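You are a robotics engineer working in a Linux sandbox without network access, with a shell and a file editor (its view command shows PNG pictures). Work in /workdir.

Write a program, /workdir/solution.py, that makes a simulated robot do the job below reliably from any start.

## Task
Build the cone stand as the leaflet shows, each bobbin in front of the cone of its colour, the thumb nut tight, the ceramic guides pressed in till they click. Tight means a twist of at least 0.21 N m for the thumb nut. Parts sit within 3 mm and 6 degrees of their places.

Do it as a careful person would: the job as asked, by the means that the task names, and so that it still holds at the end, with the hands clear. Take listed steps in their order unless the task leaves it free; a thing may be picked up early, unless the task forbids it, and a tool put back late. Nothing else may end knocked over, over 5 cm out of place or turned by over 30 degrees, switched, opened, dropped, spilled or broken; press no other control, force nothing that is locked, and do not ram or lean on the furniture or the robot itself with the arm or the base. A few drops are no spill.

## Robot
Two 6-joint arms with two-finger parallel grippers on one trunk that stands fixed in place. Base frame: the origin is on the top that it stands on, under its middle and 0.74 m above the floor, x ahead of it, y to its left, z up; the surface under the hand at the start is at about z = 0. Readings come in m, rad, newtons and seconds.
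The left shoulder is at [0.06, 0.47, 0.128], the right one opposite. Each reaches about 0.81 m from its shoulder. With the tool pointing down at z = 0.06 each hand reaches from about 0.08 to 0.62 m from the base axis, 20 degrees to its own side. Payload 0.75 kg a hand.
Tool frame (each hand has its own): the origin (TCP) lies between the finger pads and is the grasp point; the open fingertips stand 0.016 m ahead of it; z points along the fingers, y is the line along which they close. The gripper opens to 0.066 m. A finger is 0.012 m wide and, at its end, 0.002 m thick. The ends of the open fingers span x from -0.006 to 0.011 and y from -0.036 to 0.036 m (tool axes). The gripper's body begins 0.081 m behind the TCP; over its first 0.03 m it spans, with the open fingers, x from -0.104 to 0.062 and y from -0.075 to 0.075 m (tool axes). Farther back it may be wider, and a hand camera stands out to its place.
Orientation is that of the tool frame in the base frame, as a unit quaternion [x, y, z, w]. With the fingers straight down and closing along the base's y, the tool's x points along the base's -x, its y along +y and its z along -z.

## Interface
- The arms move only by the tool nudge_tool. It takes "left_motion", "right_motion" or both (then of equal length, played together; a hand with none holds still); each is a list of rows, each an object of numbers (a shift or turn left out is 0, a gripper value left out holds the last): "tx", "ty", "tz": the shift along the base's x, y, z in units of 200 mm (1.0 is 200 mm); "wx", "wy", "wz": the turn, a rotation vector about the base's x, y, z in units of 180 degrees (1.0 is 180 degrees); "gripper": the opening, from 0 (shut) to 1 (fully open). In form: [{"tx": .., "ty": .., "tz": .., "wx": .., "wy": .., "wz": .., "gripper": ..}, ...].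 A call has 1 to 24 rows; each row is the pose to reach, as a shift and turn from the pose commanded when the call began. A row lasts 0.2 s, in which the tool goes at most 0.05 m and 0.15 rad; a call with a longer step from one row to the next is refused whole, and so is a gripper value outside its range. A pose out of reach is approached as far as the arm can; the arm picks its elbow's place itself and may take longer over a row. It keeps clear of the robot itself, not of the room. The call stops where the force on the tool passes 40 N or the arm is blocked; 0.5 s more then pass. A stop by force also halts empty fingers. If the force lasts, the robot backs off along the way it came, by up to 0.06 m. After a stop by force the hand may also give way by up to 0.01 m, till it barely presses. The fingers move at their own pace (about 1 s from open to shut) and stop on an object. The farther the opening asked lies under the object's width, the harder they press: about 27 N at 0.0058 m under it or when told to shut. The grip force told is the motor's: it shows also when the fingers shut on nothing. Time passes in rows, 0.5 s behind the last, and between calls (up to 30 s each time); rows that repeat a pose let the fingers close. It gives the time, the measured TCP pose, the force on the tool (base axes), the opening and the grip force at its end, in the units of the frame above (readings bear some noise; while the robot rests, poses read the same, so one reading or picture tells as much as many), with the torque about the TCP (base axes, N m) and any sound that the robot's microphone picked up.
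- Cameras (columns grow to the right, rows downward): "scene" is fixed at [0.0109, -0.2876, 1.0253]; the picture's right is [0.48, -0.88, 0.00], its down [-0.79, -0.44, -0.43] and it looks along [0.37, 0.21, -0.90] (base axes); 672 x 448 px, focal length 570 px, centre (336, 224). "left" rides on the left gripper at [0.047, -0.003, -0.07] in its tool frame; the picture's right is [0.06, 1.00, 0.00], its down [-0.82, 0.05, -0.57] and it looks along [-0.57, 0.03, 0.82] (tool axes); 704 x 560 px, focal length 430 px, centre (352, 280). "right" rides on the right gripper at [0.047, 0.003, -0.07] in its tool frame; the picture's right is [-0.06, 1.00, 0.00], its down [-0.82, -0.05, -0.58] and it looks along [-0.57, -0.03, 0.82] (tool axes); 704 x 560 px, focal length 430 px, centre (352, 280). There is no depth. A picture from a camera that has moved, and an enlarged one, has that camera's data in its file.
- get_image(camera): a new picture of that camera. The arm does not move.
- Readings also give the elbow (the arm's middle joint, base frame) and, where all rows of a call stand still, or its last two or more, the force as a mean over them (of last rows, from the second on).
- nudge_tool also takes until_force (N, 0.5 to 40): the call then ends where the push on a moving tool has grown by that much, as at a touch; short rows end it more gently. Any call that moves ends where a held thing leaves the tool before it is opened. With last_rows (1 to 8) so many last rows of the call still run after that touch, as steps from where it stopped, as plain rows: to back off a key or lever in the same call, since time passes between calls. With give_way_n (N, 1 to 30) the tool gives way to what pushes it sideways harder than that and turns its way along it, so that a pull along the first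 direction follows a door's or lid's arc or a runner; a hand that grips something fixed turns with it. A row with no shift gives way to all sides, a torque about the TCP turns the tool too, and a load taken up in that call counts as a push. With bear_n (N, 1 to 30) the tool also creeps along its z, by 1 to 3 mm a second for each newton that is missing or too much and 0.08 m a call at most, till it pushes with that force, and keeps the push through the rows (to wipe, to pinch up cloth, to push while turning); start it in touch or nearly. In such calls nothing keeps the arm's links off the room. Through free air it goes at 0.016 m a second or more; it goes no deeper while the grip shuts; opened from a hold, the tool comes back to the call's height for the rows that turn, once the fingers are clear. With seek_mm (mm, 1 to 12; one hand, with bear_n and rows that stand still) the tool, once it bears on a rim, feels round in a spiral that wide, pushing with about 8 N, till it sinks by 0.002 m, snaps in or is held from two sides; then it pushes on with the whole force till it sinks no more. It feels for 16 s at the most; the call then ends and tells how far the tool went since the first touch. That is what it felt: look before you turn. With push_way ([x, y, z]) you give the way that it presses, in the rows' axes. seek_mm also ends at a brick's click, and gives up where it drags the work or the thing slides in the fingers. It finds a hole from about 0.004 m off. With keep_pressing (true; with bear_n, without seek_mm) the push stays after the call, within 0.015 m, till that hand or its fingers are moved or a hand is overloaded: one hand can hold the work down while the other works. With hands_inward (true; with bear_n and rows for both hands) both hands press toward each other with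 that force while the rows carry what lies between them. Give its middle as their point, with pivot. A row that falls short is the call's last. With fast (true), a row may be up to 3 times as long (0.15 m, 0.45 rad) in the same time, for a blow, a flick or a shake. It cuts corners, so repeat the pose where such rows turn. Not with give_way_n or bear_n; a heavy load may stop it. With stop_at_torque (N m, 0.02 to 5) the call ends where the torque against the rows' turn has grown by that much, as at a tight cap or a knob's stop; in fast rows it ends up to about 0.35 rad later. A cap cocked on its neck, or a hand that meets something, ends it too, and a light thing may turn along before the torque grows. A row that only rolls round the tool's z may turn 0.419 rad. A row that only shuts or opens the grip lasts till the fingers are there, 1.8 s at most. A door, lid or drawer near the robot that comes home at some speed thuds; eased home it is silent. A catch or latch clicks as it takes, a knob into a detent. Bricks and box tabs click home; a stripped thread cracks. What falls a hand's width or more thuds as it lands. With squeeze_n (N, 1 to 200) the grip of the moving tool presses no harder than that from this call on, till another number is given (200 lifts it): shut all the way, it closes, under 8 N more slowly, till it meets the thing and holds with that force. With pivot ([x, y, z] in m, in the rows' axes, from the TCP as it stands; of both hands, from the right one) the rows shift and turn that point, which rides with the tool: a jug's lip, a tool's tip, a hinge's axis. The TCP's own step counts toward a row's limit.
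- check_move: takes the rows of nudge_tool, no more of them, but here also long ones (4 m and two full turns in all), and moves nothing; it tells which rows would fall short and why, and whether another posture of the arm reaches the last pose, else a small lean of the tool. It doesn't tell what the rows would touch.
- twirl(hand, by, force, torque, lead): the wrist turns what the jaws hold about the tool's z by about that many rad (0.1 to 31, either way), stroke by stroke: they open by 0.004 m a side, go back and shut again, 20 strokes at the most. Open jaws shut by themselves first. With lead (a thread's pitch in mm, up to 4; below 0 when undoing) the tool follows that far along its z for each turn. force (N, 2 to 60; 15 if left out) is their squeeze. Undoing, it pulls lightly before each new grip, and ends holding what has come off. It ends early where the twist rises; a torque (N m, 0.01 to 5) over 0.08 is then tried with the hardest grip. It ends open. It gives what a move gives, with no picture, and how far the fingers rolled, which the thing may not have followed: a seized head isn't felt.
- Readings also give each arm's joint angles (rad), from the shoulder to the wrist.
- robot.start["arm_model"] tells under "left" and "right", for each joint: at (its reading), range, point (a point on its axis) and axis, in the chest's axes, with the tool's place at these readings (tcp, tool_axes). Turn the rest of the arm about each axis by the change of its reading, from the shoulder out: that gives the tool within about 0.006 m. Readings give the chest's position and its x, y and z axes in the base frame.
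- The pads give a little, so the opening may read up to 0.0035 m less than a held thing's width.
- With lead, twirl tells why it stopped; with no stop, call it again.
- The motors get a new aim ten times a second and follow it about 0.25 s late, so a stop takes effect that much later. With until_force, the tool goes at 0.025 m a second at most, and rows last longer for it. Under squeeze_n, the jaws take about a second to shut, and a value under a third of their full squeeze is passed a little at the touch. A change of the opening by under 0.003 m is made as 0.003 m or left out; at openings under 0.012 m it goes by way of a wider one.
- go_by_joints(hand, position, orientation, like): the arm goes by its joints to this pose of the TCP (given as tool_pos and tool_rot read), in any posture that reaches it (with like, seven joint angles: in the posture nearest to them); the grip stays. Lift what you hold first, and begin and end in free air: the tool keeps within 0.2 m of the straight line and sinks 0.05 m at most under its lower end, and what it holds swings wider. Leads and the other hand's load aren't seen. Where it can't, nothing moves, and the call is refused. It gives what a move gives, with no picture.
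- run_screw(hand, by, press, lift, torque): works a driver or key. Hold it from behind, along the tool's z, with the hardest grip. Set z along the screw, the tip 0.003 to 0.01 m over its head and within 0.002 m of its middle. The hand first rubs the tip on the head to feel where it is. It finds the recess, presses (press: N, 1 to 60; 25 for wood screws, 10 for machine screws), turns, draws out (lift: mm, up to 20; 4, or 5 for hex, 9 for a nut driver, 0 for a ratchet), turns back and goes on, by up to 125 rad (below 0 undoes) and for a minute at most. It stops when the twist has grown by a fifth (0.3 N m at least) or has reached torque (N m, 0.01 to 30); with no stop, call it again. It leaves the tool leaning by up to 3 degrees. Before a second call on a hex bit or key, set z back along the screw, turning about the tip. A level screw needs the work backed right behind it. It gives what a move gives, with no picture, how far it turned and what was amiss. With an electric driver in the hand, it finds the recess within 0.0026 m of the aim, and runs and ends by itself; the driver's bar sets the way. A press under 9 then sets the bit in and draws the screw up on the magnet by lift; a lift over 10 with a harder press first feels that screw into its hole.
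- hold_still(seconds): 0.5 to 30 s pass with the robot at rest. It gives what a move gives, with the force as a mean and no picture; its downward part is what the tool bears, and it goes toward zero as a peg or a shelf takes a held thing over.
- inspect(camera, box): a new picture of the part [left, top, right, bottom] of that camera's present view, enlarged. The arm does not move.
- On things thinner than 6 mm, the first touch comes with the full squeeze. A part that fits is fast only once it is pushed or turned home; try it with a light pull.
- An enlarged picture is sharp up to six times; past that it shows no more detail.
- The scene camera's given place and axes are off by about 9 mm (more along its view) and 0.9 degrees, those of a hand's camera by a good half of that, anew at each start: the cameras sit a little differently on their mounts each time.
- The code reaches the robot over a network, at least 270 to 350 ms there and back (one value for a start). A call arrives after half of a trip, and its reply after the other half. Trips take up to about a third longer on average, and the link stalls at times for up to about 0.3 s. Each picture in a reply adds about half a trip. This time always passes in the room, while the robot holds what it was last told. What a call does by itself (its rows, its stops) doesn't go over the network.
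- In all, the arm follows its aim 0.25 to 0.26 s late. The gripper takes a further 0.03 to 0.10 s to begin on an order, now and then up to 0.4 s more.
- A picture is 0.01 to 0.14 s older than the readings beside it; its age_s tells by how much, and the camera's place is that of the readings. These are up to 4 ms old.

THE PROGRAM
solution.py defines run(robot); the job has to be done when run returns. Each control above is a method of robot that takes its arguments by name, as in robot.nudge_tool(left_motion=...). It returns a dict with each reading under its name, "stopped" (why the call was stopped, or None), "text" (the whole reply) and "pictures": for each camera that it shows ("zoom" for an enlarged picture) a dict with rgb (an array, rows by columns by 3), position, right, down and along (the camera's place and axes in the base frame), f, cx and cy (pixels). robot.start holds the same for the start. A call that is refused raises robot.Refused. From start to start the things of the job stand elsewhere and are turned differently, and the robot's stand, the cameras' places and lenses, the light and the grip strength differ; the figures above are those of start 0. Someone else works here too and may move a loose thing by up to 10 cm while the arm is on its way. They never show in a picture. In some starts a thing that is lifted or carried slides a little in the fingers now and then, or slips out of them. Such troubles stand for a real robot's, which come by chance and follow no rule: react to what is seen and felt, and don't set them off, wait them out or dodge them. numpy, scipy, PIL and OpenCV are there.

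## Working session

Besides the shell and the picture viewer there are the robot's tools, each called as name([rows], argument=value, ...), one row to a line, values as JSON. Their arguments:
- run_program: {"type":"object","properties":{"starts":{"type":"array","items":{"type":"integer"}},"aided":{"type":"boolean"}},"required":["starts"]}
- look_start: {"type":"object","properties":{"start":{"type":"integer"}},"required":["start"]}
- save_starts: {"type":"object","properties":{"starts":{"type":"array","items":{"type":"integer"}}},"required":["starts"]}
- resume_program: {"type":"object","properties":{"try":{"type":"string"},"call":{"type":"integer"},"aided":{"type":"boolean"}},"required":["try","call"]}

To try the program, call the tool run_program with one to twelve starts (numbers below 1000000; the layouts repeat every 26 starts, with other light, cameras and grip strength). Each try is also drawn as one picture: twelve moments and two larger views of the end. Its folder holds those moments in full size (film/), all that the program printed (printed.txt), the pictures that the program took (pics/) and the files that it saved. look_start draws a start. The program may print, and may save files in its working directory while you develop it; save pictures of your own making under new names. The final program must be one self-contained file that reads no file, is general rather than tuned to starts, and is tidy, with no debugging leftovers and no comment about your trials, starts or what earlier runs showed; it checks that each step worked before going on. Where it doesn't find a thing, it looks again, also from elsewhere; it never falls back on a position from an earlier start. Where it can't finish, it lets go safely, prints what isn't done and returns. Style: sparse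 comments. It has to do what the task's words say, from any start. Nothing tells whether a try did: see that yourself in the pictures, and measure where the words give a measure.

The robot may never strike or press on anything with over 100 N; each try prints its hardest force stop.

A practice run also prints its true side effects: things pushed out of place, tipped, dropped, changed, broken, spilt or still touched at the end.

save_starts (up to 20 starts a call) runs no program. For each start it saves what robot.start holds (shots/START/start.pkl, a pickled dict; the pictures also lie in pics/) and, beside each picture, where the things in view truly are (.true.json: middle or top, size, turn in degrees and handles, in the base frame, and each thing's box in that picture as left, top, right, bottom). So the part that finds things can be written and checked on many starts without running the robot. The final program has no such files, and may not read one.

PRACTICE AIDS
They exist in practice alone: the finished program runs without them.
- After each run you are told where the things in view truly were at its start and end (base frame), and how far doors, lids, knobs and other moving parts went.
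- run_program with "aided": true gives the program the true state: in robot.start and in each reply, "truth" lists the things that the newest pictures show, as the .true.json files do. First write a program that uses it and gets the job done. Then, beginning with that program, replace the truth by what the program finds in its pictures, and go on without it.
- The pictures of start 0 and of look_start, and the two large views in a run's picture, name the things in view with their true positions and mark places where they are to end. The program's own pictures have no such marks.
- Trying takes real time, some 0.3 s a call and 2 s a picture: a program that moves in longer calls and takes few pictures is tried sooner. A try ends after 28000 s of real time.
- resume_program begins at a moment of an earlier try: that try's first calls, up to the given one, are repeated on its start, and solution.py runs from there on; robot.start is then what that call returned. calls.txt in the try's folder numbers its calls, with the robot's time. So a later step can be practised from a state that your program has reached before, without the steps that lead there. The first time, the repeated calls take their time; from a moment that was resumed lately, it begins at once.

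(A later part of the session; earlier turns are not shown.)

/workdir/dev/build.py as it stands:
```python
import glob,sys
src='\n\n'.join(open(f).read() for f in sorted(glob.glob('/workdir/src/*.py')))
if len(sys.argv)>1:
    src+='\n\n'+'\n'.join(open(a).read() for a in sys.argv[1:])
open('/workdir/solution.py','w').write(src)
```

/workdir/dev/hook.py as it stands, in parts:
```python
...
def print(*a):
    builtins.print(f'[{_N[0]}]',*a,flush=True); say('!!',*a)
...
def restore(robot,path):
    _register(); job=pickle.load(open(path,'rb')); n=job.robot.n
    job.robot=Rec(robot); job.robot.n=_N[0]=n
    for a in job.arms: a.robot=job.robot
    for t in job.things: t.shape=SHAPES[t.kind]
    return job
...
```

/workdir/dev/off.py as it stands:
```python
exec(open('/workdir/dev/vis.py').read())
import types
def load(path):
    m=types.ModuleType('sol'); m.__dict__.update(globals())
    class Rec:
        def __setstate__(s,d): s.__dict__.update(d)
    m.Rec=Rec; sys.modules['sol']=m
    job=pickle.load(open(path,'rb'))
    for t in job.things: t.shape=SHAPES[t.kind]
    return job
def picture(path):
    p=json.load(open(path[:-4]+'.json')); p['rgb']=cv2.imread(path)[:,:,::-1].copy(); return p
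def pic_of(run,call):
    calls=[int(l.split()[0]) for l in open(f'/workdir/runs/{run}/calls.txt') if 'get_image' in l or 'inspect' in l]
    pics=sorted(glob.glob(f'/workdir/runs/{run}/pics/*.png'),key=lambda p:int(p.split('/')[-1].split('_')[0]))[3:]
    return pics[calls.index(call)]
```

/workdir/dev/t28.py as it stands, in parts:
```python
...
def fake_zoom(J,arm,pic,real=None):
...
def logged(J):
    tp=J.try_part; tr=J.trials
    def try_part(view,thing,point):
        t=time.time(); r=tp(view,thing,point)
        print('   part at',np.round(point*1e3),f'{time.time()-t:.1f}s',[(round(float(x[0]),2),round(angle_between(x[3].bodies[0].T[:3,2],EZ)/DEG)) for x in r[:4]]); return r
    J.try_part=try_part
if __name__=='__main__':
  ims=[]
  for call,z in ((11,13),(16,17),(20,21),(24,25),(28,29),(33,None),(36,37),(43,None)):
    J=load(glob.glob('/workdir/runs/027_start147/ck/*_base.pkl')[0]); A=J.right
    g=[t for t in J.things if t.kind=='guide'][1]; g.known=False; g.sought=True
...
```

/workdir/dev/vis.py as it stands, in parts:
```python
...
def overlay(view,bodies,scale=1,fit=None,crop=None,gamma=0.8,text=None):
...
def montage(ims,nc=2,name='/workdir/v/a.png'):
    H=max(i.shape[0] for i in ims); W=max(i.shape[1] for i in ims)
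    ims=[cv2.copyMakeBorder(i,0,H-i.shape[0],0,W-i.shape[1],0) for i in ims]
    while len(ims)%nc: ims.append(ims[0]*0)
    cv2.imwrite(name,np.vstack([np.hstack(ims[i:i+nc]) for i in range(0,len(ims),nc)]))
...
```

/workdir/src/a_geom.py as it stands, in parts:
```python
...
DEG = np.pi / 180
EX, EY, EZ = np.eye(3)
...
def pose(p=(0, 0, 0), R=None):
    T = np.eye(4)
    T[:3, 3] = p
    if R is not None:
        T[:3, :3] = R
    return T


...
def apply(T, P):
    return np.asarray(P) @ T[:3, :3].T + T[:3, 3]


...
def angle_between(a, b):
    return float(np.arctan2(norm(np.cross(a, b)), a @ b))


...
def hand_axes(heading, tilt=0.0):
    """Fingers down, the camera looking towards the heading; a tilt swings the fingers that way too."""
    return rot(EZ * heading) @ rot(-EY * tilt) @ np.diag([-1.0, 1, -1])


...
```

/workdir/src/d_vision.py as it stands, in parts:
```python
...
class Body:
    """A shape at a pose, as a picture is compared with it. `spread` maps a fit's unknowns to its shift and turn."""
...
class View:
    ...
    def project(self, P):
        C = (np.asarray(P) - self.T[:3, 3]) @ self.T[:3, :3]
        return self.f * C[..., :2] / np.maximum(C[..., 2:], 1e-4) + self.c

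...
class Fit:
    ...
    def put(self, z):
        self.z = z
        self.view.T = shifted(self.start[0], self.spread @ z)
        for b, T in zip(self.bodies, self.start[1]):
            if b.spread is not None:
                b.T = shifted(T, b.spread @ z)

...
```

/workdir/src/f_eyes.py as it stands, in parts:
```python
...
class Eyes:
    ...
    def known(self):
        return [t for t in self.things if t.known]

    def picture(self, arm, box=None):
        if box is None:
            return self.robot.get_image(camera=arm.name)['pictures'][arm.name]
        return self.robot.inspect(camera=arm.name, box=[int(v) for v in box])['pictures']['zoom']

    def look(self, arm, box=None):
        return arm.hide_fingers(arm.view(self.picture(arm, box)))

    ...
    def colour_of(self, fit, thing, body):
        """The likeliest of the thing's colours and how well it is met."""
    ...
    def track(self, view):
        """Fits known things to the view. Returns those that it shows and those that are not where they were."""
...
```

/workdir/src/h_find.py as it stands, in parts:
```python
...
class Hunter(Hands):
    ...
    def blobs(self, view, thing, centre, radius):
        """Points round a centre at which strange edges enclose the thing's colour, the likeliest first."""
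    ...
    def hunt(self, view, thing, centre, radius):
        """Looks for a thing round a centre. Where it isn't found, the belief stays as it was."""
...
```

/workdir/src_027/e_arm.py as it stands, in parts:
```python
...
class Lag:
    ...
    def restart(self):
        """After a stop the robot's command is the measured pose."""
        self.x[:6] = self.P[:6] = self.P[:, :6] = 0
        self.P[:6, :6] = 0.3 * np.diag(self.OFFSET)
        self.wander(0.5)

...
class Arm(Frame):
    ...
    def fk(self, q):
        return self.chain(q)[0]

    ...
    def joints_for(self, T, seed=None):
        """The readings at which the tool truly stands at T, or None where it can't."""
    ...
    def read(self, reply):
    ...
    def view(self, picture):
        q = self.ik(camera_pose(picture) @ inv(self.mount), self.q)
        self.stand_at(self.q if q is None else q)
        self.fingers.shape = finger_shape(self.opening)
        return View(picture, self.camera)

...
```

```bash
cd /workdir; export OMP_NUM_THREADS=1; cat > dev/t29.py <<'E'
exec(open('/workdir/dev/t28.py').read().split("if __name__")[0])
ims=[]
for call,z in ((11,13),(16,17),(20,21),(24,25),(28,29),(36,37)):
    J=load(glob.glob('/workdir/runs/027_start147/ck/*_base.pkl')[0]); A=J.right
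    g=[t for t in J.things if t.kind=='guide'][1]; g.known=False; g.sought=True
    A.opening=.066; A.q=A.joints_for(pose((.33,-.3,.2),hand_axes(0)))
    fake_zoom(J,A,picture(pic_of('027_start147',call)),picture(pic_of('027_start147',z))); logged(J)
    v=J.look(A); J.track(v); t=time.time()
    p=next(J.blobs(v,g,np.array((.35,-.26)),.16))
    r=J.try_part(v,g,p)
    if r:
        f=r[0][3]; f.put(f.z); b=f.bodies[0]; print(b.support,b.seen,b.weakest,f.view.f,f.view.floor,J.colour_of(f,g,b),apply(b.T,g.shape.centre)*1e3)
        c=f.view.project(apply(b.T,g.shape.centre)); ims.append(overlay(f.view,f.bodies,1.8,f,crop=(c[0]-130,c[1]-130,c[0]+130,c[1]+130)))
montage(ims,3)
E
python3 dev/t29.py
```

```text
   part at [ 346. -286.   20.] 4.3s [(0.76, 62), (0.68, 61), (0.37, 0), (0.34, 90)]
0.7704579922305761 176.79999999999998 0.704602752829336 2383.8 0.008311842381954194 ('white', 0.9498022109523532) [ 344.1  -286.39   17.59]
   part at [ 346. -284.   20.] 2.7s [(0.82, 61), (0.72, 61)]
0.8239849219463073 214.8 0.801660614289371 2338.1 0.011854843050241471 ('white', 0.977167044032008) [ 344.35 -285.88   17.33]
   part at [ 344. -286.   20.] 3.0s [(0.84, 62), (0.75, 62)]
0.8446407974841202 218.3 0.8204193473531078 2293.5 0.010329698771238328 ('white', 0.9637419093083056) [ 344.43 -286.3    17.08]
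   part at [ 342. -284.   20.] 3.7s [(0.82, 62), (0.7, 61), (0.37, 0), (0.36, 5)]
0.8321677727766298 162.7 0.801616958661875 2383.8 0.009381674975156785 ('white', 0.917671415783656) [ 344.09 -286.07   17.45]
   part at [ 344. -286.   20.] 4.0s [(0.73, 62), (0.67, 61), (0.36, 8), (0.34, 0)]
0.7336010386110982 178.2 0.7010644177281555 2383.8 0.009165602177381516 ('white', 0.9728709249302381) [ 344.45 -286.62   17.71]
   part at [ 344. -284.   20.] 2.3s [(0.78, 61), (0.69, 61), (0.38, 104)]
0.7836469599306897 192.7 0.7292132197537086 2383.8 0.009590701758861543 ('white', 0.9686601934587444) [ 343.86 -285.73   17.19]
```

View /workdir/v/a.png

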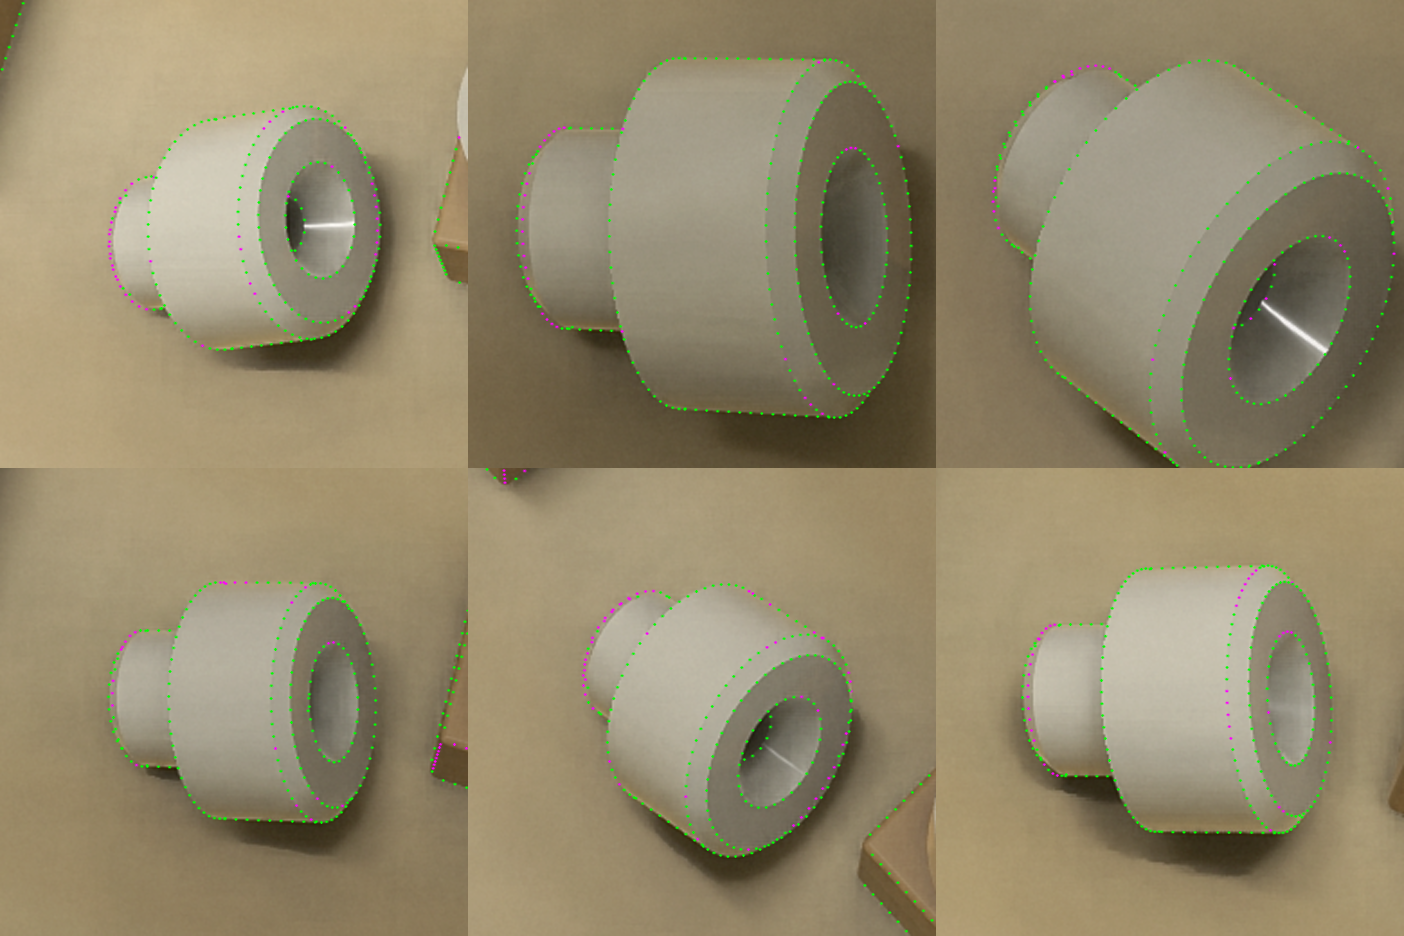

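```bash
cd /workdir; export OMP_NUM_THREADS=1; sed -n '/checkpoint dish0/,$p' runs/027_start139/log.txt | grep -v "go miss" | head -90 | cut -c1-220 | sed 's/np.float64//g'; ls runs/027_start139/ck
```

```text
== checkpoint dish0 call 211 cpu 75 19:50:08
  [213] track 0.87 z1.1 0.3s left90 dish87 dish78 felt83 felt83 cone83 cone82
    off [-142.9 -247.8  -24.6] tilt 0.6
plan dish left Seat tilt 23 take 20 at [355. 225.  14.] 1.3s
  [215] track 0.82 z1.7 0.3s left87 dish78 dish77 hold54 cone84 cone80
  [217] track 0.80 z1.5 0.2s left84 dish79 cone79 cone78
  219 grip 56.3
  [222] recheck moved dish [1.48 0.06 5.82] [0.06 2.82 0.01] score 0.79
  [222] track 0.81 z1.0 0.3s base89 righ88 mast79 wash57 nut64 guid66 guid65 spin89 dish80
!! >> nudge_tool stopped in row 7 (left hand): the held thing left the tool; the commanded p None
!! the dish slipped in the fingers; trying again
  224 grip 0.0
  225 grip 65.5
  [228] track 0.78 z1.1 1.3s base76 left78 righ89 mast86 wash54 nut71 guid66 spin80 MISS bobbin 0.02 MISS dish -0.04
   [228] trials dish r0.04 1.9s [((0.17), 90), ((0.15), 90), ((0.11), 83), ((0.1), 91)]
   [228] trials dish r0.13 9.2s [((0.34), 90), ((0.33), 91), ((0.24), 90), ((0.23), 90)]
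   [229] trials dish r0.012 1.6s [((0.37), 98), ((0.27), 90), ((0.27), 90), ((0.28), 90)]
   [230] trials dish r0.012 2.4s [((0.29), 90), ((0.23), 90), ((0.24), 90), ((0.22), 91)]
   [230] trials dish r0.04 1.8s [((0.19), 90), ((0.1), 86)]
   [230] trials dish r0.13 12.1s [((0.37), 90), ((0.29), 90), ((0.21), 90), ((0.21), 90)]
   [231] trials dish r0.012 2.5s [((0.45), 82), ((0.23), 90), ((0.24), 90), ((0.2), 89)]
  [233] track 0.80 z1.7 1.5s base78 left76 righ80 spin81 MISS bobbin -0.00 MISS dish 0.01
   [233] trials dish r0.04 1.8s [((0.2), 90), ((0.12), 84)]
   [233] trials dish r0.13 9.9s [((0.26), 90), ((0.2), 90), ((0.19), 90), ((0.15), 95)]
  [235] track 0.77 z1.1 0.9s base73 left88 righ91 bobb60 mast71 wash63 nut70 guid56 guid61 spin79 spin79 MISS bobbin -0.01 MISS dish -0.02
   [235] trials dish r0.04 2.1s [((0.2), 90), ((0.15), 90), ((0.09), 98), ((0.08), 81)]
   [235] trials dish r0.13 9.0s [((0.28), 90), ((0.28), 90), ((0.26), 90), ((0.21), 92)]
  [237] track 0.73 z1.9 1.8s base72 left88 righ87 bobb67 mast64 guid70 wash42 nut74 guid60 guid63 spin66 spin83 MISS bobbin 0.02 MISS dish -0.04
   [237] trials dish r0.04 1.1s [((0.42), 90), ((0.32), 89)]
   [238] trials dish r0.012 2.1s [((0.21), 90), ((0.21), 90), ((0.14), 90), ((0.11), 91)]
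   [238] trials dish r0.13 8.6s [((0.49), 90), ((0.41), 90), ((0.39), 90), ((0.32), 90)]
   [239] trials dish r0.012 2.3s [((0.39), 90), ((0.39), 90), ((0.27), 90), ((0.28), 90)]
  [241] track 0.76 z1.0 0.6s base74 left81 righ88 bobb63 mast82 wash46 nut75 guid70 spin79 spin89 MISS bobbin -0.04
   [241] trials dish r0.12 10.5s [((0.45), 77), ((0.36), 90), ((0.36), 90), ((0.27), 90)]
   [242] trials dish r0.012 3.0s [((0.26), 90), ((0.28), 90), ((0.19), 90), ((0.12), 88)]
   [243] trials dish r0.012 3.6s [((0.29), 90), ((0.26), 90), ((0.22), 90), ((0.1), 88)]
  [245] track 0.79 z1.0 0.7s base77 left81 righ91 mast81 wash51 nut69 guid64 spin82 spin78 MISS bobbin 0.04
   [245] trials dish r0.12 9.6s [((0.61), 84), ((0.38), 90), ((0.32), 90), ((0.3), 93)]
   [246] trials dish r0.012 2.3s [((0.58), 83), ((0.52), 83), ((0.44), 84), ((0.41), 97)]
  [246] FOUND dish [269.  27.  30.] tilt 83 black
    off [ -2.8 -88.1  -2.5] tilt 82.9
plan dish left Spot tilt -98 take 105 at [269.  27.  30.] 8.4s
  [248] recheck moved dish [ 1.61 -3.69  0.66] [12.95  4.    0.01] score 0.70
  [248] track 0.71 z2.2 1.4s base64 left81 bobb63 dish65 felt79 felt82 MISS bobbin 0.00
  [250] recheck moved dish [ 9.44  2.63 -1.39] [ 1.41 -0.07  0.03] score 0.74
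  [250] track 0.73 z1.2 1.0s base68 left79 bobb57 dish62 felt82 MISS bobbin 0.03
  254 grip 0.0
!! the fingers closed to 0 mm on the dish; trying again
  255 grip 65.5
  [258] track 0.78 z1.2 1.5s base75 left86 righ94 bobb67 wash53 nut63 spin75 MISS bobbin 0.03 MISS dish 0.02
   [258] trials dish r0.04 4.3s [((0.39), 73), ((0.4), 73), ((0.35), 102), ((0.24), 90)]
   [259] trials dish r0.012 3.2s [((0.47), 105), ((0.23), 75), ((0.23), 75), ((0.21), 90)]
   [259] trials dish r0.13 16.5s [((0.7), 75), ((0.38), 75), ((0.39), 106), ((0.29), 90)]
   [260] trials dish r0.012 3.6s [((0.51), 105), ((0.26), 90), ((0.21), 90), ((0.19), 90)]
   [260] trials dish r0.04 4.0s [((0.38), 70), ((0.27), 90), ((0.2), 90), ((0.09), 94)]
   [261] trials dish r0.012 2.9s [((0.26), 90), ((0.25), 90), ((0.22), 90), ((0.24), 90)]
   [261] trials dish r0.13 16.0s [((0.62), 105), ((0.29), 82), ((0.28), 90), ((0.22), 90)]
   [262] trials dish r0.012 2.8s [((0.57), 105), ((0.57), 105), ((0.55), 105), ((0.31), 75)]
  [262] FOUND dish [222.   7.  29.] tilt 105 black
    off [ 47.3 -72.2  -2.1] tilt 105.0
plan dish left Spot tilt -90 take -73 at [222.   7.  29.] 9.1s
  [264] recheck moved dish [-1.01  4.28  1.52] [-10.43  -3.16   0.02] score 0.72
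  [264] track 0.77 z0.9 1.4s base74 righ84 bobb72 mast79 guid76 nut59 guid62 guid67 spin77 dish70 MISS bobbin -0.08 MISS washer 0.39
  [266] recheck moved dish [-1.    3.18  0.16] [-2.69 -0.79  0.04] score 0.70
  [266] track 0.74 z1.6 1.2s base70 righ83 bobb71 mast76 guid80 wash42 nut53 guid62 guid59 spin81 dish61 MISS bobbin -0.05
  269 grip 0.0
!! the fingers closed to 0 mm on the dish; trying again
  270 grip 66.0
  [273] track 0.76 z0.9 1.1s base75 left84 righ90 bobb71 wash53 nut62 guid69 guid62 spin82 spin68 felt81 MISS bobbin 0.01 MISS dish 0.27
   [273] trials dish r0.04 6.6s [((0.52), 106), ((0.26), 75), ((0.27), 90), ((0.26), 77)]
   [274] trials dish r0.012 3.7s [((0.5), 107), ((0.52), 108), ((0.37), 106), ((0.27), 90)]
   [274] trials dish r0.13 19.1s [((0.37), 112), ((0.23), 90), ((0.21), 90), ((0.18), 90)]
   [275] trials dish r0.012 1.6s [((0.25), 112), ((0.29), 90), ((0.2), 90), ((0.21), 90)]
   [275] trials dish r0.04 4.7s [((0.31), 73), ((0.35), 101), ((0.34), 72), ((0.21), 90)]
   [276] trials dish r0.012 2.7s [((0.51), 107), ((0.21), 90), ((0.21), 73), ((0.2), 90)]
   [276] trials dish r0.13 14.1s [((0.24), 90), ((0.2), 90), ((0.16), 90), ((0.12), 90)]
  [278] track 0.71 z1.4 1.6s base72 left81 righ83 bobb71 mast69 wash41 nut52 guid52 guid55 spin64 spin78 felt85 MISS bobbin -0.04 MISS dish 0.19
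   [278] trials dish r0.04 3.1s [((0.32), 90), ((0.3), 90), ((0.22), 78), ((0.27), 90)]
   [279] trials dish r0.012 3.3s [((0.25), 90), ((0.21), 90), ((0.22), 90), ((0.2), 90)]
   [279] trials dish r0.13 8.5s [((0.29), 90), ((0.29), 90), ((0.25), 90), ((0.19), 89)]
  [281] track 0.77 z1.0 1.2s base69 left85 righ89 bobb73 mast80 guid75 wash64 nut68 guid63 guid62 spin81 spin60 felt83 felt81 cone70 MISS bobbin 0.02 MISS dish 0.32
   [281] trials dish r0.04 5.3s [((0.25), 90), ((0.26), 90), ((0.18), 90), ((0.21), 92)]
   [281] trials dish r0.13 12.9s [((0.3), 90), ((0.26), 99), ((0.23), 90), ((0.24), 90)]
  [283] track 0.79 z1.2 0.7s base73 left82 righ82 bobb69 spin76 spin83 felt82 felt84 MISS bobbin 0.03 MISS dish 0.14
   [283] trials dish r0.04 4.3s [((0.58), 100), ((0.36), 78), ((0.34), 90), ((0.3), 90)]
   [284] trials dish r0.012 3.6s [((0.57), 100), ((0.26), 80), ((0.32), 100), ((0.22), 90)]
  [284] FOUND dish [231.   8.  29.] tilt 100 black
    off [ 38.4 -70.   -2.3] tilt 100.4
plan dish left Spot tilt -105 take -71 at [231.   8.  29.] 9.1s
  [286] recheck moved dish [-0.46  1.49  0.17] [-2.74 -0.81  0.04] score 0.72
0022_base.pkl
0062_bobbin0.pkl
0086_bobbin1.pkl
0113_spindle0.pkl
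0146_spindle1.pkl
0211_dish0.pkl
0321_failed.pkl
```

```bash
cd /workdir; export OMP_NUM_THREADS=1; cat > dev/t30.py <<'E'
exec(open('/workdir/dev/t28.py').read().split("if __name__")[0])
ims=[]
for call in (228,233,235,237,241,245):
    J=load('/workdir/runs/027_start139/ck/0211_dish0.pkl'); A=J.left
    g=[t for t in J.things if t.kind=='dish'][0]; g.known=False; g.sought=True
    A.opening=.066; A.q=A.joints_for(pose((.22,.1,.2),hand_axes(-.5)))
    fake_zoom(J,A,picture(pic_of('027_start139',call))); logged(J)
    v=J.look(A); J.track(v); t=time.time()
    ok=J.hunt(v,g,(.27,-.05),.16)
    print(call,ok,f'{time.time()-t:.1f}s',g.middle*1e3,angle_between(g.axis,EZ)/DEG)
    c=v.project(np.array([.248,-.022,.025]))
    ims.append(overlay(v,[Body(t.shape,t.T) for t in J.known()],1.8,crop=(c[0]-130,c[1]-130,c[0]+130,c[1]+130)))
montage(ims,3)
E
python3 dev/t30.py
```

```text
   part at [246. -24.  20.] 7.2s []
   part at [238. -60.  20.] 5.9s []
   part at [274.   8.  20.] 2.8s []
228 False 16.3s [354.81 225.13  14.31] 0.2619921940356423
   part at [250. -28.  20.] 5.6s []
   part at [258.   8.  20.] 6.2s [(0.18, 25)]
   part at [228. -58.  20.] 4.8s []
233 False 16.8s [354.98 225.81  14.31] 0.26133629772547534
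   part at [236. -16.  20.] 4.9s [(0.2, 172), (0.18, 161)]
   part at [212. -44.  20.] 6.4s []
   part at [256.  22.  20.] 2.8s []
235 False 14.2s [355.01 225.44  14.31] 0.2621473160551235
   part at [232.  -4.  20.] 5.4s [(0.31, 165)]
   part at [218.  30.  20.] 4.0s []
   part at [268. -12.  20.] 3.2s [(0.3, 89)]
237 False 12.6s [355.   225.71  14.31] 0.2625772898119571
   part at [234. -16.  20.] 4.0s [(0.46, 165)]
   part at [210. -44.  20.] 5.4s []
   part at [262.  16.  20.] 3.1s []
241 False 12.6s [354.74 225.23  14.3 ] 0.2625621468614317
   part at [236. -44.  20.] 5.6s []
   part at [266.  -0.  20.] 3.0s []
   part at [274. -40.  20.] 1.2s []
245 False 9.9s [354.88 225.22  14.3 ] 0.26247009996700127
```

View /workdir/v/a.png

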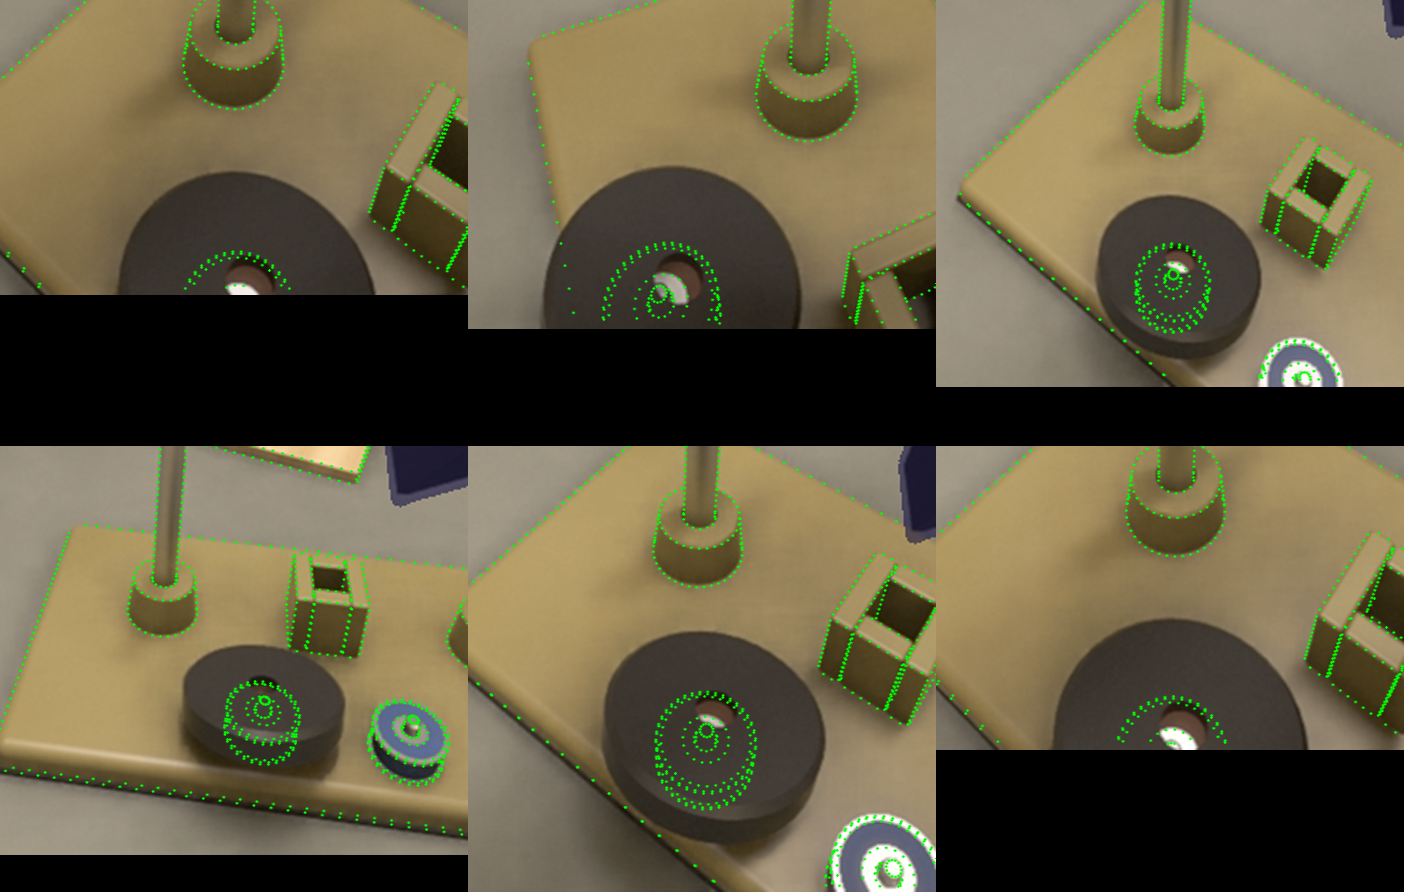

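```bash
cd /workdir; sed -n '/\[317\]/,$p' runs/027_start139/log.txt | grep -v "trials" | head -70 | cut -c1-220 | sed 's/np.float64//g'; sed -n '333,345p' runs/027_start139/calls.txt | cut -c1-260
```

```text
  [317] track 0.80 z0.9 0.6s base73 left84 righ85 bobb74 spin78 spin82 felt82 felt80 MISS bobbin 0.03 MISS dish 0.04
  [318] FOUND dish [ 97. -75.  42.] tilt 95 black
    off [196.  -33.5  10.8] tilt 95.3
plan dish right Spot tilt 90 take 15 at [ 97. -75.  42.] 17.8s
  [321] track 0.80 z1.5 1.6s base83 left90 bobb78 spin79 spin85 MISS bobbin 0.16 MISS dish 0.07
!! the dish does not show where it should be; trying again
  322 grip 66.0
  [326] track 0.78 z0.7 1.4s base77 righ75 bobb75 guid68 spin79 MISS dish -0.01
  [331] track 0.75 z1.2 0.7s base68 righ85 bobb75 mast72 guid84 wash47 nut74 guid61 guid60 spin83 MISS bobbin 0.05 MISS dish -0.05
  [332] FOUND dish [ -23. -101.   33.] tilt 106 black
    off [309.6 -39.4   2. ] tilt 106.1
plan dish right Seat tilt 60 take 153 at [ -23. -101.   33.] 0.2s
!! no free way for the right hand; trying again
  334 grip 66.0
!! the left hand did not get where it was sent (out of reach); trying again
  339 grip 66.0
!! the left hand did not get where it was sent (out of reach); trying again
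  343 grip 66.0
!! the left hand did not get where it was sent (out of reach); trying again
  347 grip 66.0
!! Stopped: the dish could not be fitted
!! the left hand did not get where it was sent (out of reach)
!! Not done: dish 1 is not fitted; dish 2 is not fitted; felt 1 is not fitted; felt 2 is not fitted; holder 1 is not fitted; holder 2 is not fitted; cone 1 is not fitted; cone 2 is not fitted; mast 1 is not fitted; guide
333 1082.0 s nudge_tool
334 1084.6 s nudge_tool
335 1086.5 s nudge_tool
336 1088.1 s nudge_tool
337 1092.7 s nudge_tool
338 1093.7 s nudge_tool
339 1095.0 s nudge_tool
340 1096.8 s nudge_tool
341 1098.5 s nudge_tool
342 1100.1 s nudge_tool
343 1101.4 s nudge_tool
344 1103.2 s nudge_tool
345 1104.8 s nudge_tool
```

```bash
cd /workdir; sed -n '/checkpoint nut0/,$p' runs/027_start147/log.txt | grep -v "trials" | head -90 | cut -c1-200 | sed 's/np.float64//g'
```

```text
== checkpoint nut0 call 604 cpu 1472 20:34:59
  [606] track 0.84 z2.6 0.2s base42 righ89 nut81
    off [ 213.9 -116.7 -219.4] tilt 0.7
plan nut right Seat tilt 8 take 22 at [ 428. -282.   18.] 0.1s
  [608] track 0.74 z2.2 0.1s righ75 nut73
      609 go miss [-0.2 -0.2 -1.9] [-0.2  0.3  0.1] F [1. 1. 2.] 46.1
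  [610] track 0.76 z1.5 0.1s righ78 nut75
      611 go miss [-0.3 -0.1  0.7] [0.  0.1 0.1] F [0. 0. 1.] 46.1
  612 grip 30.1
  [615] track 0.84 z1.3 0.5s base68 left80 mast78 guid89 wash73 nut75 spin55 spin73 dish71 dish81 felt74 cone78 cone85
      616 go miss [ 0.3  0.8 -3.7] [-0.1  0.3  0. ] F [ 7. 10.  7.] 30.1
  [617] track 0.85 z0.8 0.4s base82 left84 mast75 guid87 wash74 nut78 spin58 spin70 dish68 dish86 felt77 cone80 cone83
      618 go miss [ 0.2  0.6 -1.4] [ 0.1 -0.   0.1] F [6. 8. 5.] 30.1
    off [-0.2  0.6 16.6] tilt 0.1
      619 go miss [-1.  -1.3  3.9] [ 0.3 -0.2  0.1] F [ 0.  0. -1.] 30.1
    off [-0.  -1.4 10. ] tilt 0.4
      620 go miss [-0.5 -0.8 -1.7] [-0.3  0.   0. ] F [-3. -5. -4.] 30.1
  [621] track 0.86 z0.8 0.6s base89 left84 mast74 guid89 wash77 nut76 spin56 spin70 dish71 dish86 felt75 cone79 cone86
      622 go miss [-0.8 -0.3  2.5] [ 0.4 -0.1  0. ] F [2. 4. 0.] 30.1
    off [-0.5 -0.6 20.5] tilt 0.4
      623 go miss [-1.1 -1.   1.8] [0.1 0.  0. ] F [4. 6. 3.] 30.1
    off [-0.4 -1.4  7.8] tilt 0.1
  [624] track 0.80 z6.2 0.4s base87 left75 mast79 guid82 wash77 nut76 spin43 spin65 dish72 dish81 felt70 cone68 cone80
    off [-0.3 -0.2  7.9] tilt 0.2
    off [-0.3 -0.2  7.9] tilt 0.2
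      625 go miss [-1.5 -1.7  2.9] [ 0.2 -0.   0. ] F [-3. -4. -8.] 30.1
    turn q5 1.73 twist -0.04
    off [-2.1 -1.8  5.9] tilt 0.6
    off [-2.1 -1.8  5.9] tilt 0.6
  627 grip 43.0
  [630] track 0.79 z2.6 1.0s base64 righ78 guid82 nut71 guid74 spin57 spin48 dish75 dish72 felt61 cone77 cone83
      631 go miss [-1.  -1.1  3.4] [ 0.5 -0.2  0. ] F [2. 1. 0.] 43.0
      632 go miss [-0.  -0.2 -0.9] [-0.2  0.2 -0. ] F [-6. -9. -7.] 43.0
  633 grip 30.7
    turn q5 2.39 twist -0.06
    off [-0.5  0.1  6.7] tilt 0.6
  636 grip 42.9
  [639] wide try [('base', 0.53)]
  [639] track 0.78 z2.4 2.2s base56 left87 righ82 guid77 wash53 nut65 guid75 spin63 dish87 dish83 felt63 cone85 cone87 MISS mast 0.37 MISS spindle 0.24
      640 go miss [ 0.5  1.1 -7.9] [-0.8  0.5  0. ] F [6. 9. 4.] 42.9
      641 go miss [-0.5 -1.1  5.1] [ 0.6 -0.4  0. ] F [-2. -2. -4.] 42.9
      642 go miss [-0.7 -1.6  5.1] [ 0.4 -0.3 -0. ] F [-6. -9. -6.] 42.9
      643 go miss [-0.7 -1.6  5.5] [ 0.5 -0.3 -0. ] F [-7. -9. -8.] 42.9
  644 grip 30.2
    turn q5 -0.78 twist -0.04
    off [-0.6 -0.2  4.8] tilt 0.4
  646 grip 43.4
  [648] track 0.79 z1.7 1.2s base65 left89 righ82 guid81 nut71 guid78 spin61 dish82 dish82 felt62 cone87 cone86 MISS spindle 0.28
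      649 go miss [-0.5 -0.2  0.2] [ 0.  -0.2  0.2] F [ 8. 12.  7.] 43.4
  650 grip 30.2
    turn q5 2.39 twist -0.03
    off [-0.4 -0.8  6.8] tilt 0.4
  653 grip 43.2
  [656] track 0.78 z3.0 0.8s base69 left87 righ86 guid78 nut71 guid79 spin71 dish76 dish80 felt65 cone84 cone82
      657 go miss [-0.1  0.1 -2.3] [-0.2  0.1 -0. ] F [ 1.  1. -1.] 43.2
      658 go miss [-0.4 -0.7  0.6] [-0.  0.  0.] F [-4. -6. -6.] 43.2
      659 go miss [-0.1 -0.3  1.4] [ 0.2 -0.1  0.1] F [-3. -5. -6.] 43.2
      660 go miss [ 0.3  0.2 -1.8] [-0. -0. -0.] F [-4. -6. -6.] 43.2
  661 grip 30.7
    turn q5 2.40 twist -0.10
    off [ 0.3 -1.  10.3] tilt 1.2
  664 grip 42.9
  [667] track 0.74 z1.6 1.8s base56 left88 righ86 guid60 guid81 spin65 dish77 dish80 felt63 cone86 cone88 MISS washer 0.16 MISS nut 0.20 MISS spindle 0.26 MISS mast 0.14
!! the nut does not show where it should be; trying again
  668 grip 49.8
  [671] track 0.84 z1.5 0.4s base78 righ88 bobb83 bobb78 guid84 guid73 spin53 dish83 felt62 cone75
!! the nut does not show where it should be; trying again
  672 grip 49.8
  [675] track 0.87 z0.7 0.5s base86 righ88 bobb56 guid78 MISS guide 0.00
!! the nut does not show where it should be; trying again
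  676 grip 49.8
!! the nut does not show where it should be; trying again
  [680] track 0.75 z2.1 0.5s left79 mast56 guid78 spin62 cone76 MISS washer 0.40 MISS nut 0.21
  [682] track 0.79 z2.2 0.7s base77 left83 mast56 guid80 spin54 spin75 cone91 cone92 MISS washer 0.40 MISS nut 0.27
  [684] track 0.84 z3.1 0.7s base84 left89 righ78 bobb85 bobb86 mast87 guid77 spin62 dish80 dish75 felt43 felt77 cone88 cone86
  [686] track 0.85 z1.4 0.6s base80 left91 righ83 bobb88 bobb83 mast88 guid74 spin67 spin65 dish82 dish80 felt68 felt59 cone83 cone90
  [690] track 0.77 z1.8 0.3s base79 left85 bobb54 mast47 dish43 dish71 cone83
  [693] track 0.78 z4.0 0.5s base73 left87 righ87 bobb60 mast91 guid76 wash59 dish50 dish59 felt72 cone72 cone62
  [698] track 0.83 z1.2 0.7s base76 righ86 bobb78 guid73 dish69 cone89 MISS spindle 0.33
  [701] track 0.81 z1.6 0.3s base52 righ92 dish76 cone50
  [705] track 0.79 z2.2 1.0s base79 left87 righ91 bobb64 bobb61 mast75 dish69 dish58 felt67 cone85 cone84 MISS guide 0.28
  [708] track 0.90 z1.2 0.2s left92
  [711] track 0.90 z1.0 0.2s left91
  [716] track 0.90 z1.9 0.4s righ92 guid74 MISS guide 0.13
  [717] FOUND nut [ 217. -386.   16.] tilt 90 black
  [719] track 0.88 z0.8 0.3s righ90 guid73 MISS nut 0.05 MISS guide 0.20
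  [723] track 0.87 z1.2 0.9s righ87 MISS nut 0.05 MISS guide 0.25
  [726] track 0.86 z1.3 0.6s base73 righ95 guid70 dish49 cone81 MISS nut 0.03 MISS guide 0.38
  [731] track 0.78 z1.4 0.8s base69 left86 righ95 bobb62 bobb61 mast71 guid68 dish55 dish57 felt65 cone80 cone81 MISS nut -0.01 MISS guide 0.23
  [734] track 0.89 z1.0 0.5s base81 righ94 guid72 dish58 cone83 MISS guide 0.31
```

```bash
cd /workdir; cat > dev/x1.py <<'E'
def run(robot):
    s=robot.start
    for k in ('left_tool_pos','left_tool_rot','left_joint angles','left_elbow','right_tool_pos','right_joint angles'): builtins.print(k,s[k])
    builtins.print(s['text'][:600])
    robot.get_image(camera='scene')
    job=restore(robot,'/workdir/runs/027_start139/ck/0321_failed.pkl')
    for a in job.arms:
        a.read(s); a.command=a.fk(a.q); a.lag.restart(); a.load=None
    a=job.left; builtins.print('limits',a.limits.T,'q',a.q)
    q=a.joints_for(pose(a.shoulder * (1, 0.9, 0) + (0.17, 0, .26),hand_axes(0.)))
    T=a.fk(q)
    try:
        r=robot.go_by_joints(hand='left',position=list(map(float,T[:3,3])),orientation=list(map(float,Rotation.from_matrix(T[:3,:3]).as_quat())),like=list(map(float,np.insert(q,2,0))))
        builtins.print(r['text'][:700],q)
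    except robot.Refused as e: builtins.print('refused',e)
E
python3 dev/build.py dev/hook.py dev/x1.py
```

```text
(no output)
```

resume_program(try="027_start139", call=338)

```text
start 139: the program ran to its end; ended at 1097 s after 2 calls; force stops 0; side effects: none; picture: runs/028_start139/film.png
truly, at the start (base frame, m): cone stand base middle [0.342, -0.068, 0.021], turned -92.0 degrees; square mast middle [0.435, -0.4, 0.121], turned -90.0 degrees; spindle middle [0.335, 0.144, 0.062], turned 75.0 degrees; cone dish middle [0.391, 0.345, 0.015], turned 173.0 degrees; felt pad middle [0.274, 0.234, 0.02], turned 75.0 degrees; cone holder middle [0.31, 0.352, 0.027], turned 75.0 degrees; brown thread cone middle [0.439, 0.204, 0.05], turned 75.0 degrees; large brown bobbin middle [0.36, -0.415, 0.015], turned 90.0 degrees; spindle middle [0.412, 0.123, 0.062], turned 75.0 degrees; cone dish middle [0.357, 0.226, 0.015], turned 75.0 degrees; felt pad middle [0.254, 0.159, 0.02], turned 75.0 degrees; cone holder middle [0.295, 0.297, 0.027], turned 75.0 degrees; blue thread cone middle [0.462, 0.291, 0.05], turned 75.0 degrees; large blue bobbin middle [0.374, -0.354, 0.015], turned 128.0 degrees; guide arm middle [0.285, -0.33, 0.022], turned -90.0 degrees; thick washer middle [0.43, -0.325, 0.019], turned 90.0 degrees
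truly, at the end (base frame, m): cone stand base middle [0.224, -0.062, 0.021], turned -163.0 degrees; square mast middle [0.435, -0.4, 0.121], turned -90.0 degrees; spindle middle [0.292, -0.052, 0.067], turned 58.0 degrees; cone dish middle [0.391, 0.345, 0.015], turned 173.0 degrees; felt pad middle [0.274, 0.235, 0.02], turned 75.0 degrees; cone holder middle [0.31, 0.353, 0.027], turned 75.0 degrees; brown thread cone middle [0.438, 0.204, 0.05], turned 75.0 degrees; spindle middle [0.162, -0.092, 0.067], turned 49.0 degrees; cone dish middle [0.248, -0.022, 0.025], turned 116.0 degrees; felt pad middle [0.253, 0.16, 0.02], turned 75.0 degrees; cone holder middle [0.295, 0.298, 0.027], turned 75.0 degrees; blue thread cone middle [0.462, 0.291, 0.05], turned 75.0 degrees; large blue bobbin middle [0.186, -0.027, 0.02], turned -156.0 degrees; guide arm middle [0.285, -0.33, 0.022], turned -90.0 degrees; thick washer middle [0.43, -0.325, 0.019], turned 90.0 degrees; thumb nut middle [0.43, -0.255, 0.018], turned 90.0 degrees
left_tool_pos [0.03, -0.0135, 0.2738]
left_tool_rot [0.194, 0.956, -0.022, 0.218]
left_joint angles [1.81, 0.445, 0.0, 0.852, -0.452, 1.792, 1.297]
left_elbow [0.0169, 0.2922, 0.3729]
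right_tool_pos [0.2323, -0.4165, 0.2621]
right_joint angles [0.264, -0.606, 0.0, 1.998, 0.033, 1.714, 0.23]
t: 1093.7
left_tool_pos: [0.03, -0.0135, 0.2738]
left_tool_rot: [0.194, 0.956, -0.022, 0.218]
left_ft_force: [3.0, 10.3, -6.5]
left_torque: [-0.11, 0.07, -0.08]
left_opening: 0.066
left_grip_force: 0.0
left_joint angles: [1.81, 0.445, 0.0, 0.852, -0.452, 1.792, 1.297]
left_elbow: [0.0169, 0.2922, 0.3729]
left hand out of reach, approached as far as the arm can: row 1 (row 1: the arm would meet the robot's body; short by 0.026 m and 0.0 rad)
right_tool_pos: [0.2323, -0.4165, 0.2621]
right_tool_rot: [-0.019, 1.0, 0.02, 0.013]
right_ft_force: [0.9, 0.9, 2.7]
right_torque: [-0.08, 0.13, -0.05]
rig
limits [[-3.05433 -1.81514  0.03491 -3.05433 -1.8326  -3.05433]
 [ 3.05433  1.22173  3.10669  3.05433  2.19911  3.05433]] q [ 1.80940999  0.44484267  0.85255385 -0.45194978  1.79186826  1.29620036]
t: 1097.0
left_tool_pos: [0.2313, 0.4209, 0.256]
left_tool_rot: [-0.028, 1.0, -0.005, -0.009]
left_ft_force: [3.4, -1.8, 3.4]
left_torque: [0.12, 0.15, 0.05]
left_opening: 0.066
left_grip_force: 0.1
left_joint angles: [0.262, -0.585, 0.0, 2.005, 0.016, 1.733, 0.319]
left_elbow: [-0.0519, 0.4998, 0.411]
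right_tool_pos: [0.2323, -0.4165, 0.2619]
right_tool_rot: [-0.019, 1.0, 0.02, 0.013]
right_ft_force: [1.0, 0.5, 2.0]
right_torque: [-0.09, 0.09, -0.01]
right_opening: 0.066
right_grip_force: 0.1
right_joint angles: [0.264, -0.606, 0.0, 2.0, 0.033, 1.714, 0.23]
right_elbow: [-0.058, -0.5019, 0.4088]
chest position: [-0.0001, -0.0, 0.1281]
chest axes: [[1.0, 0.0, 0.0], [0.0, 1.0, 0.0], [0.0, 0.0 [ 0.26068276 -0.60072872  2.00912144  0.01699207  1.72818677  0.31941458]
```

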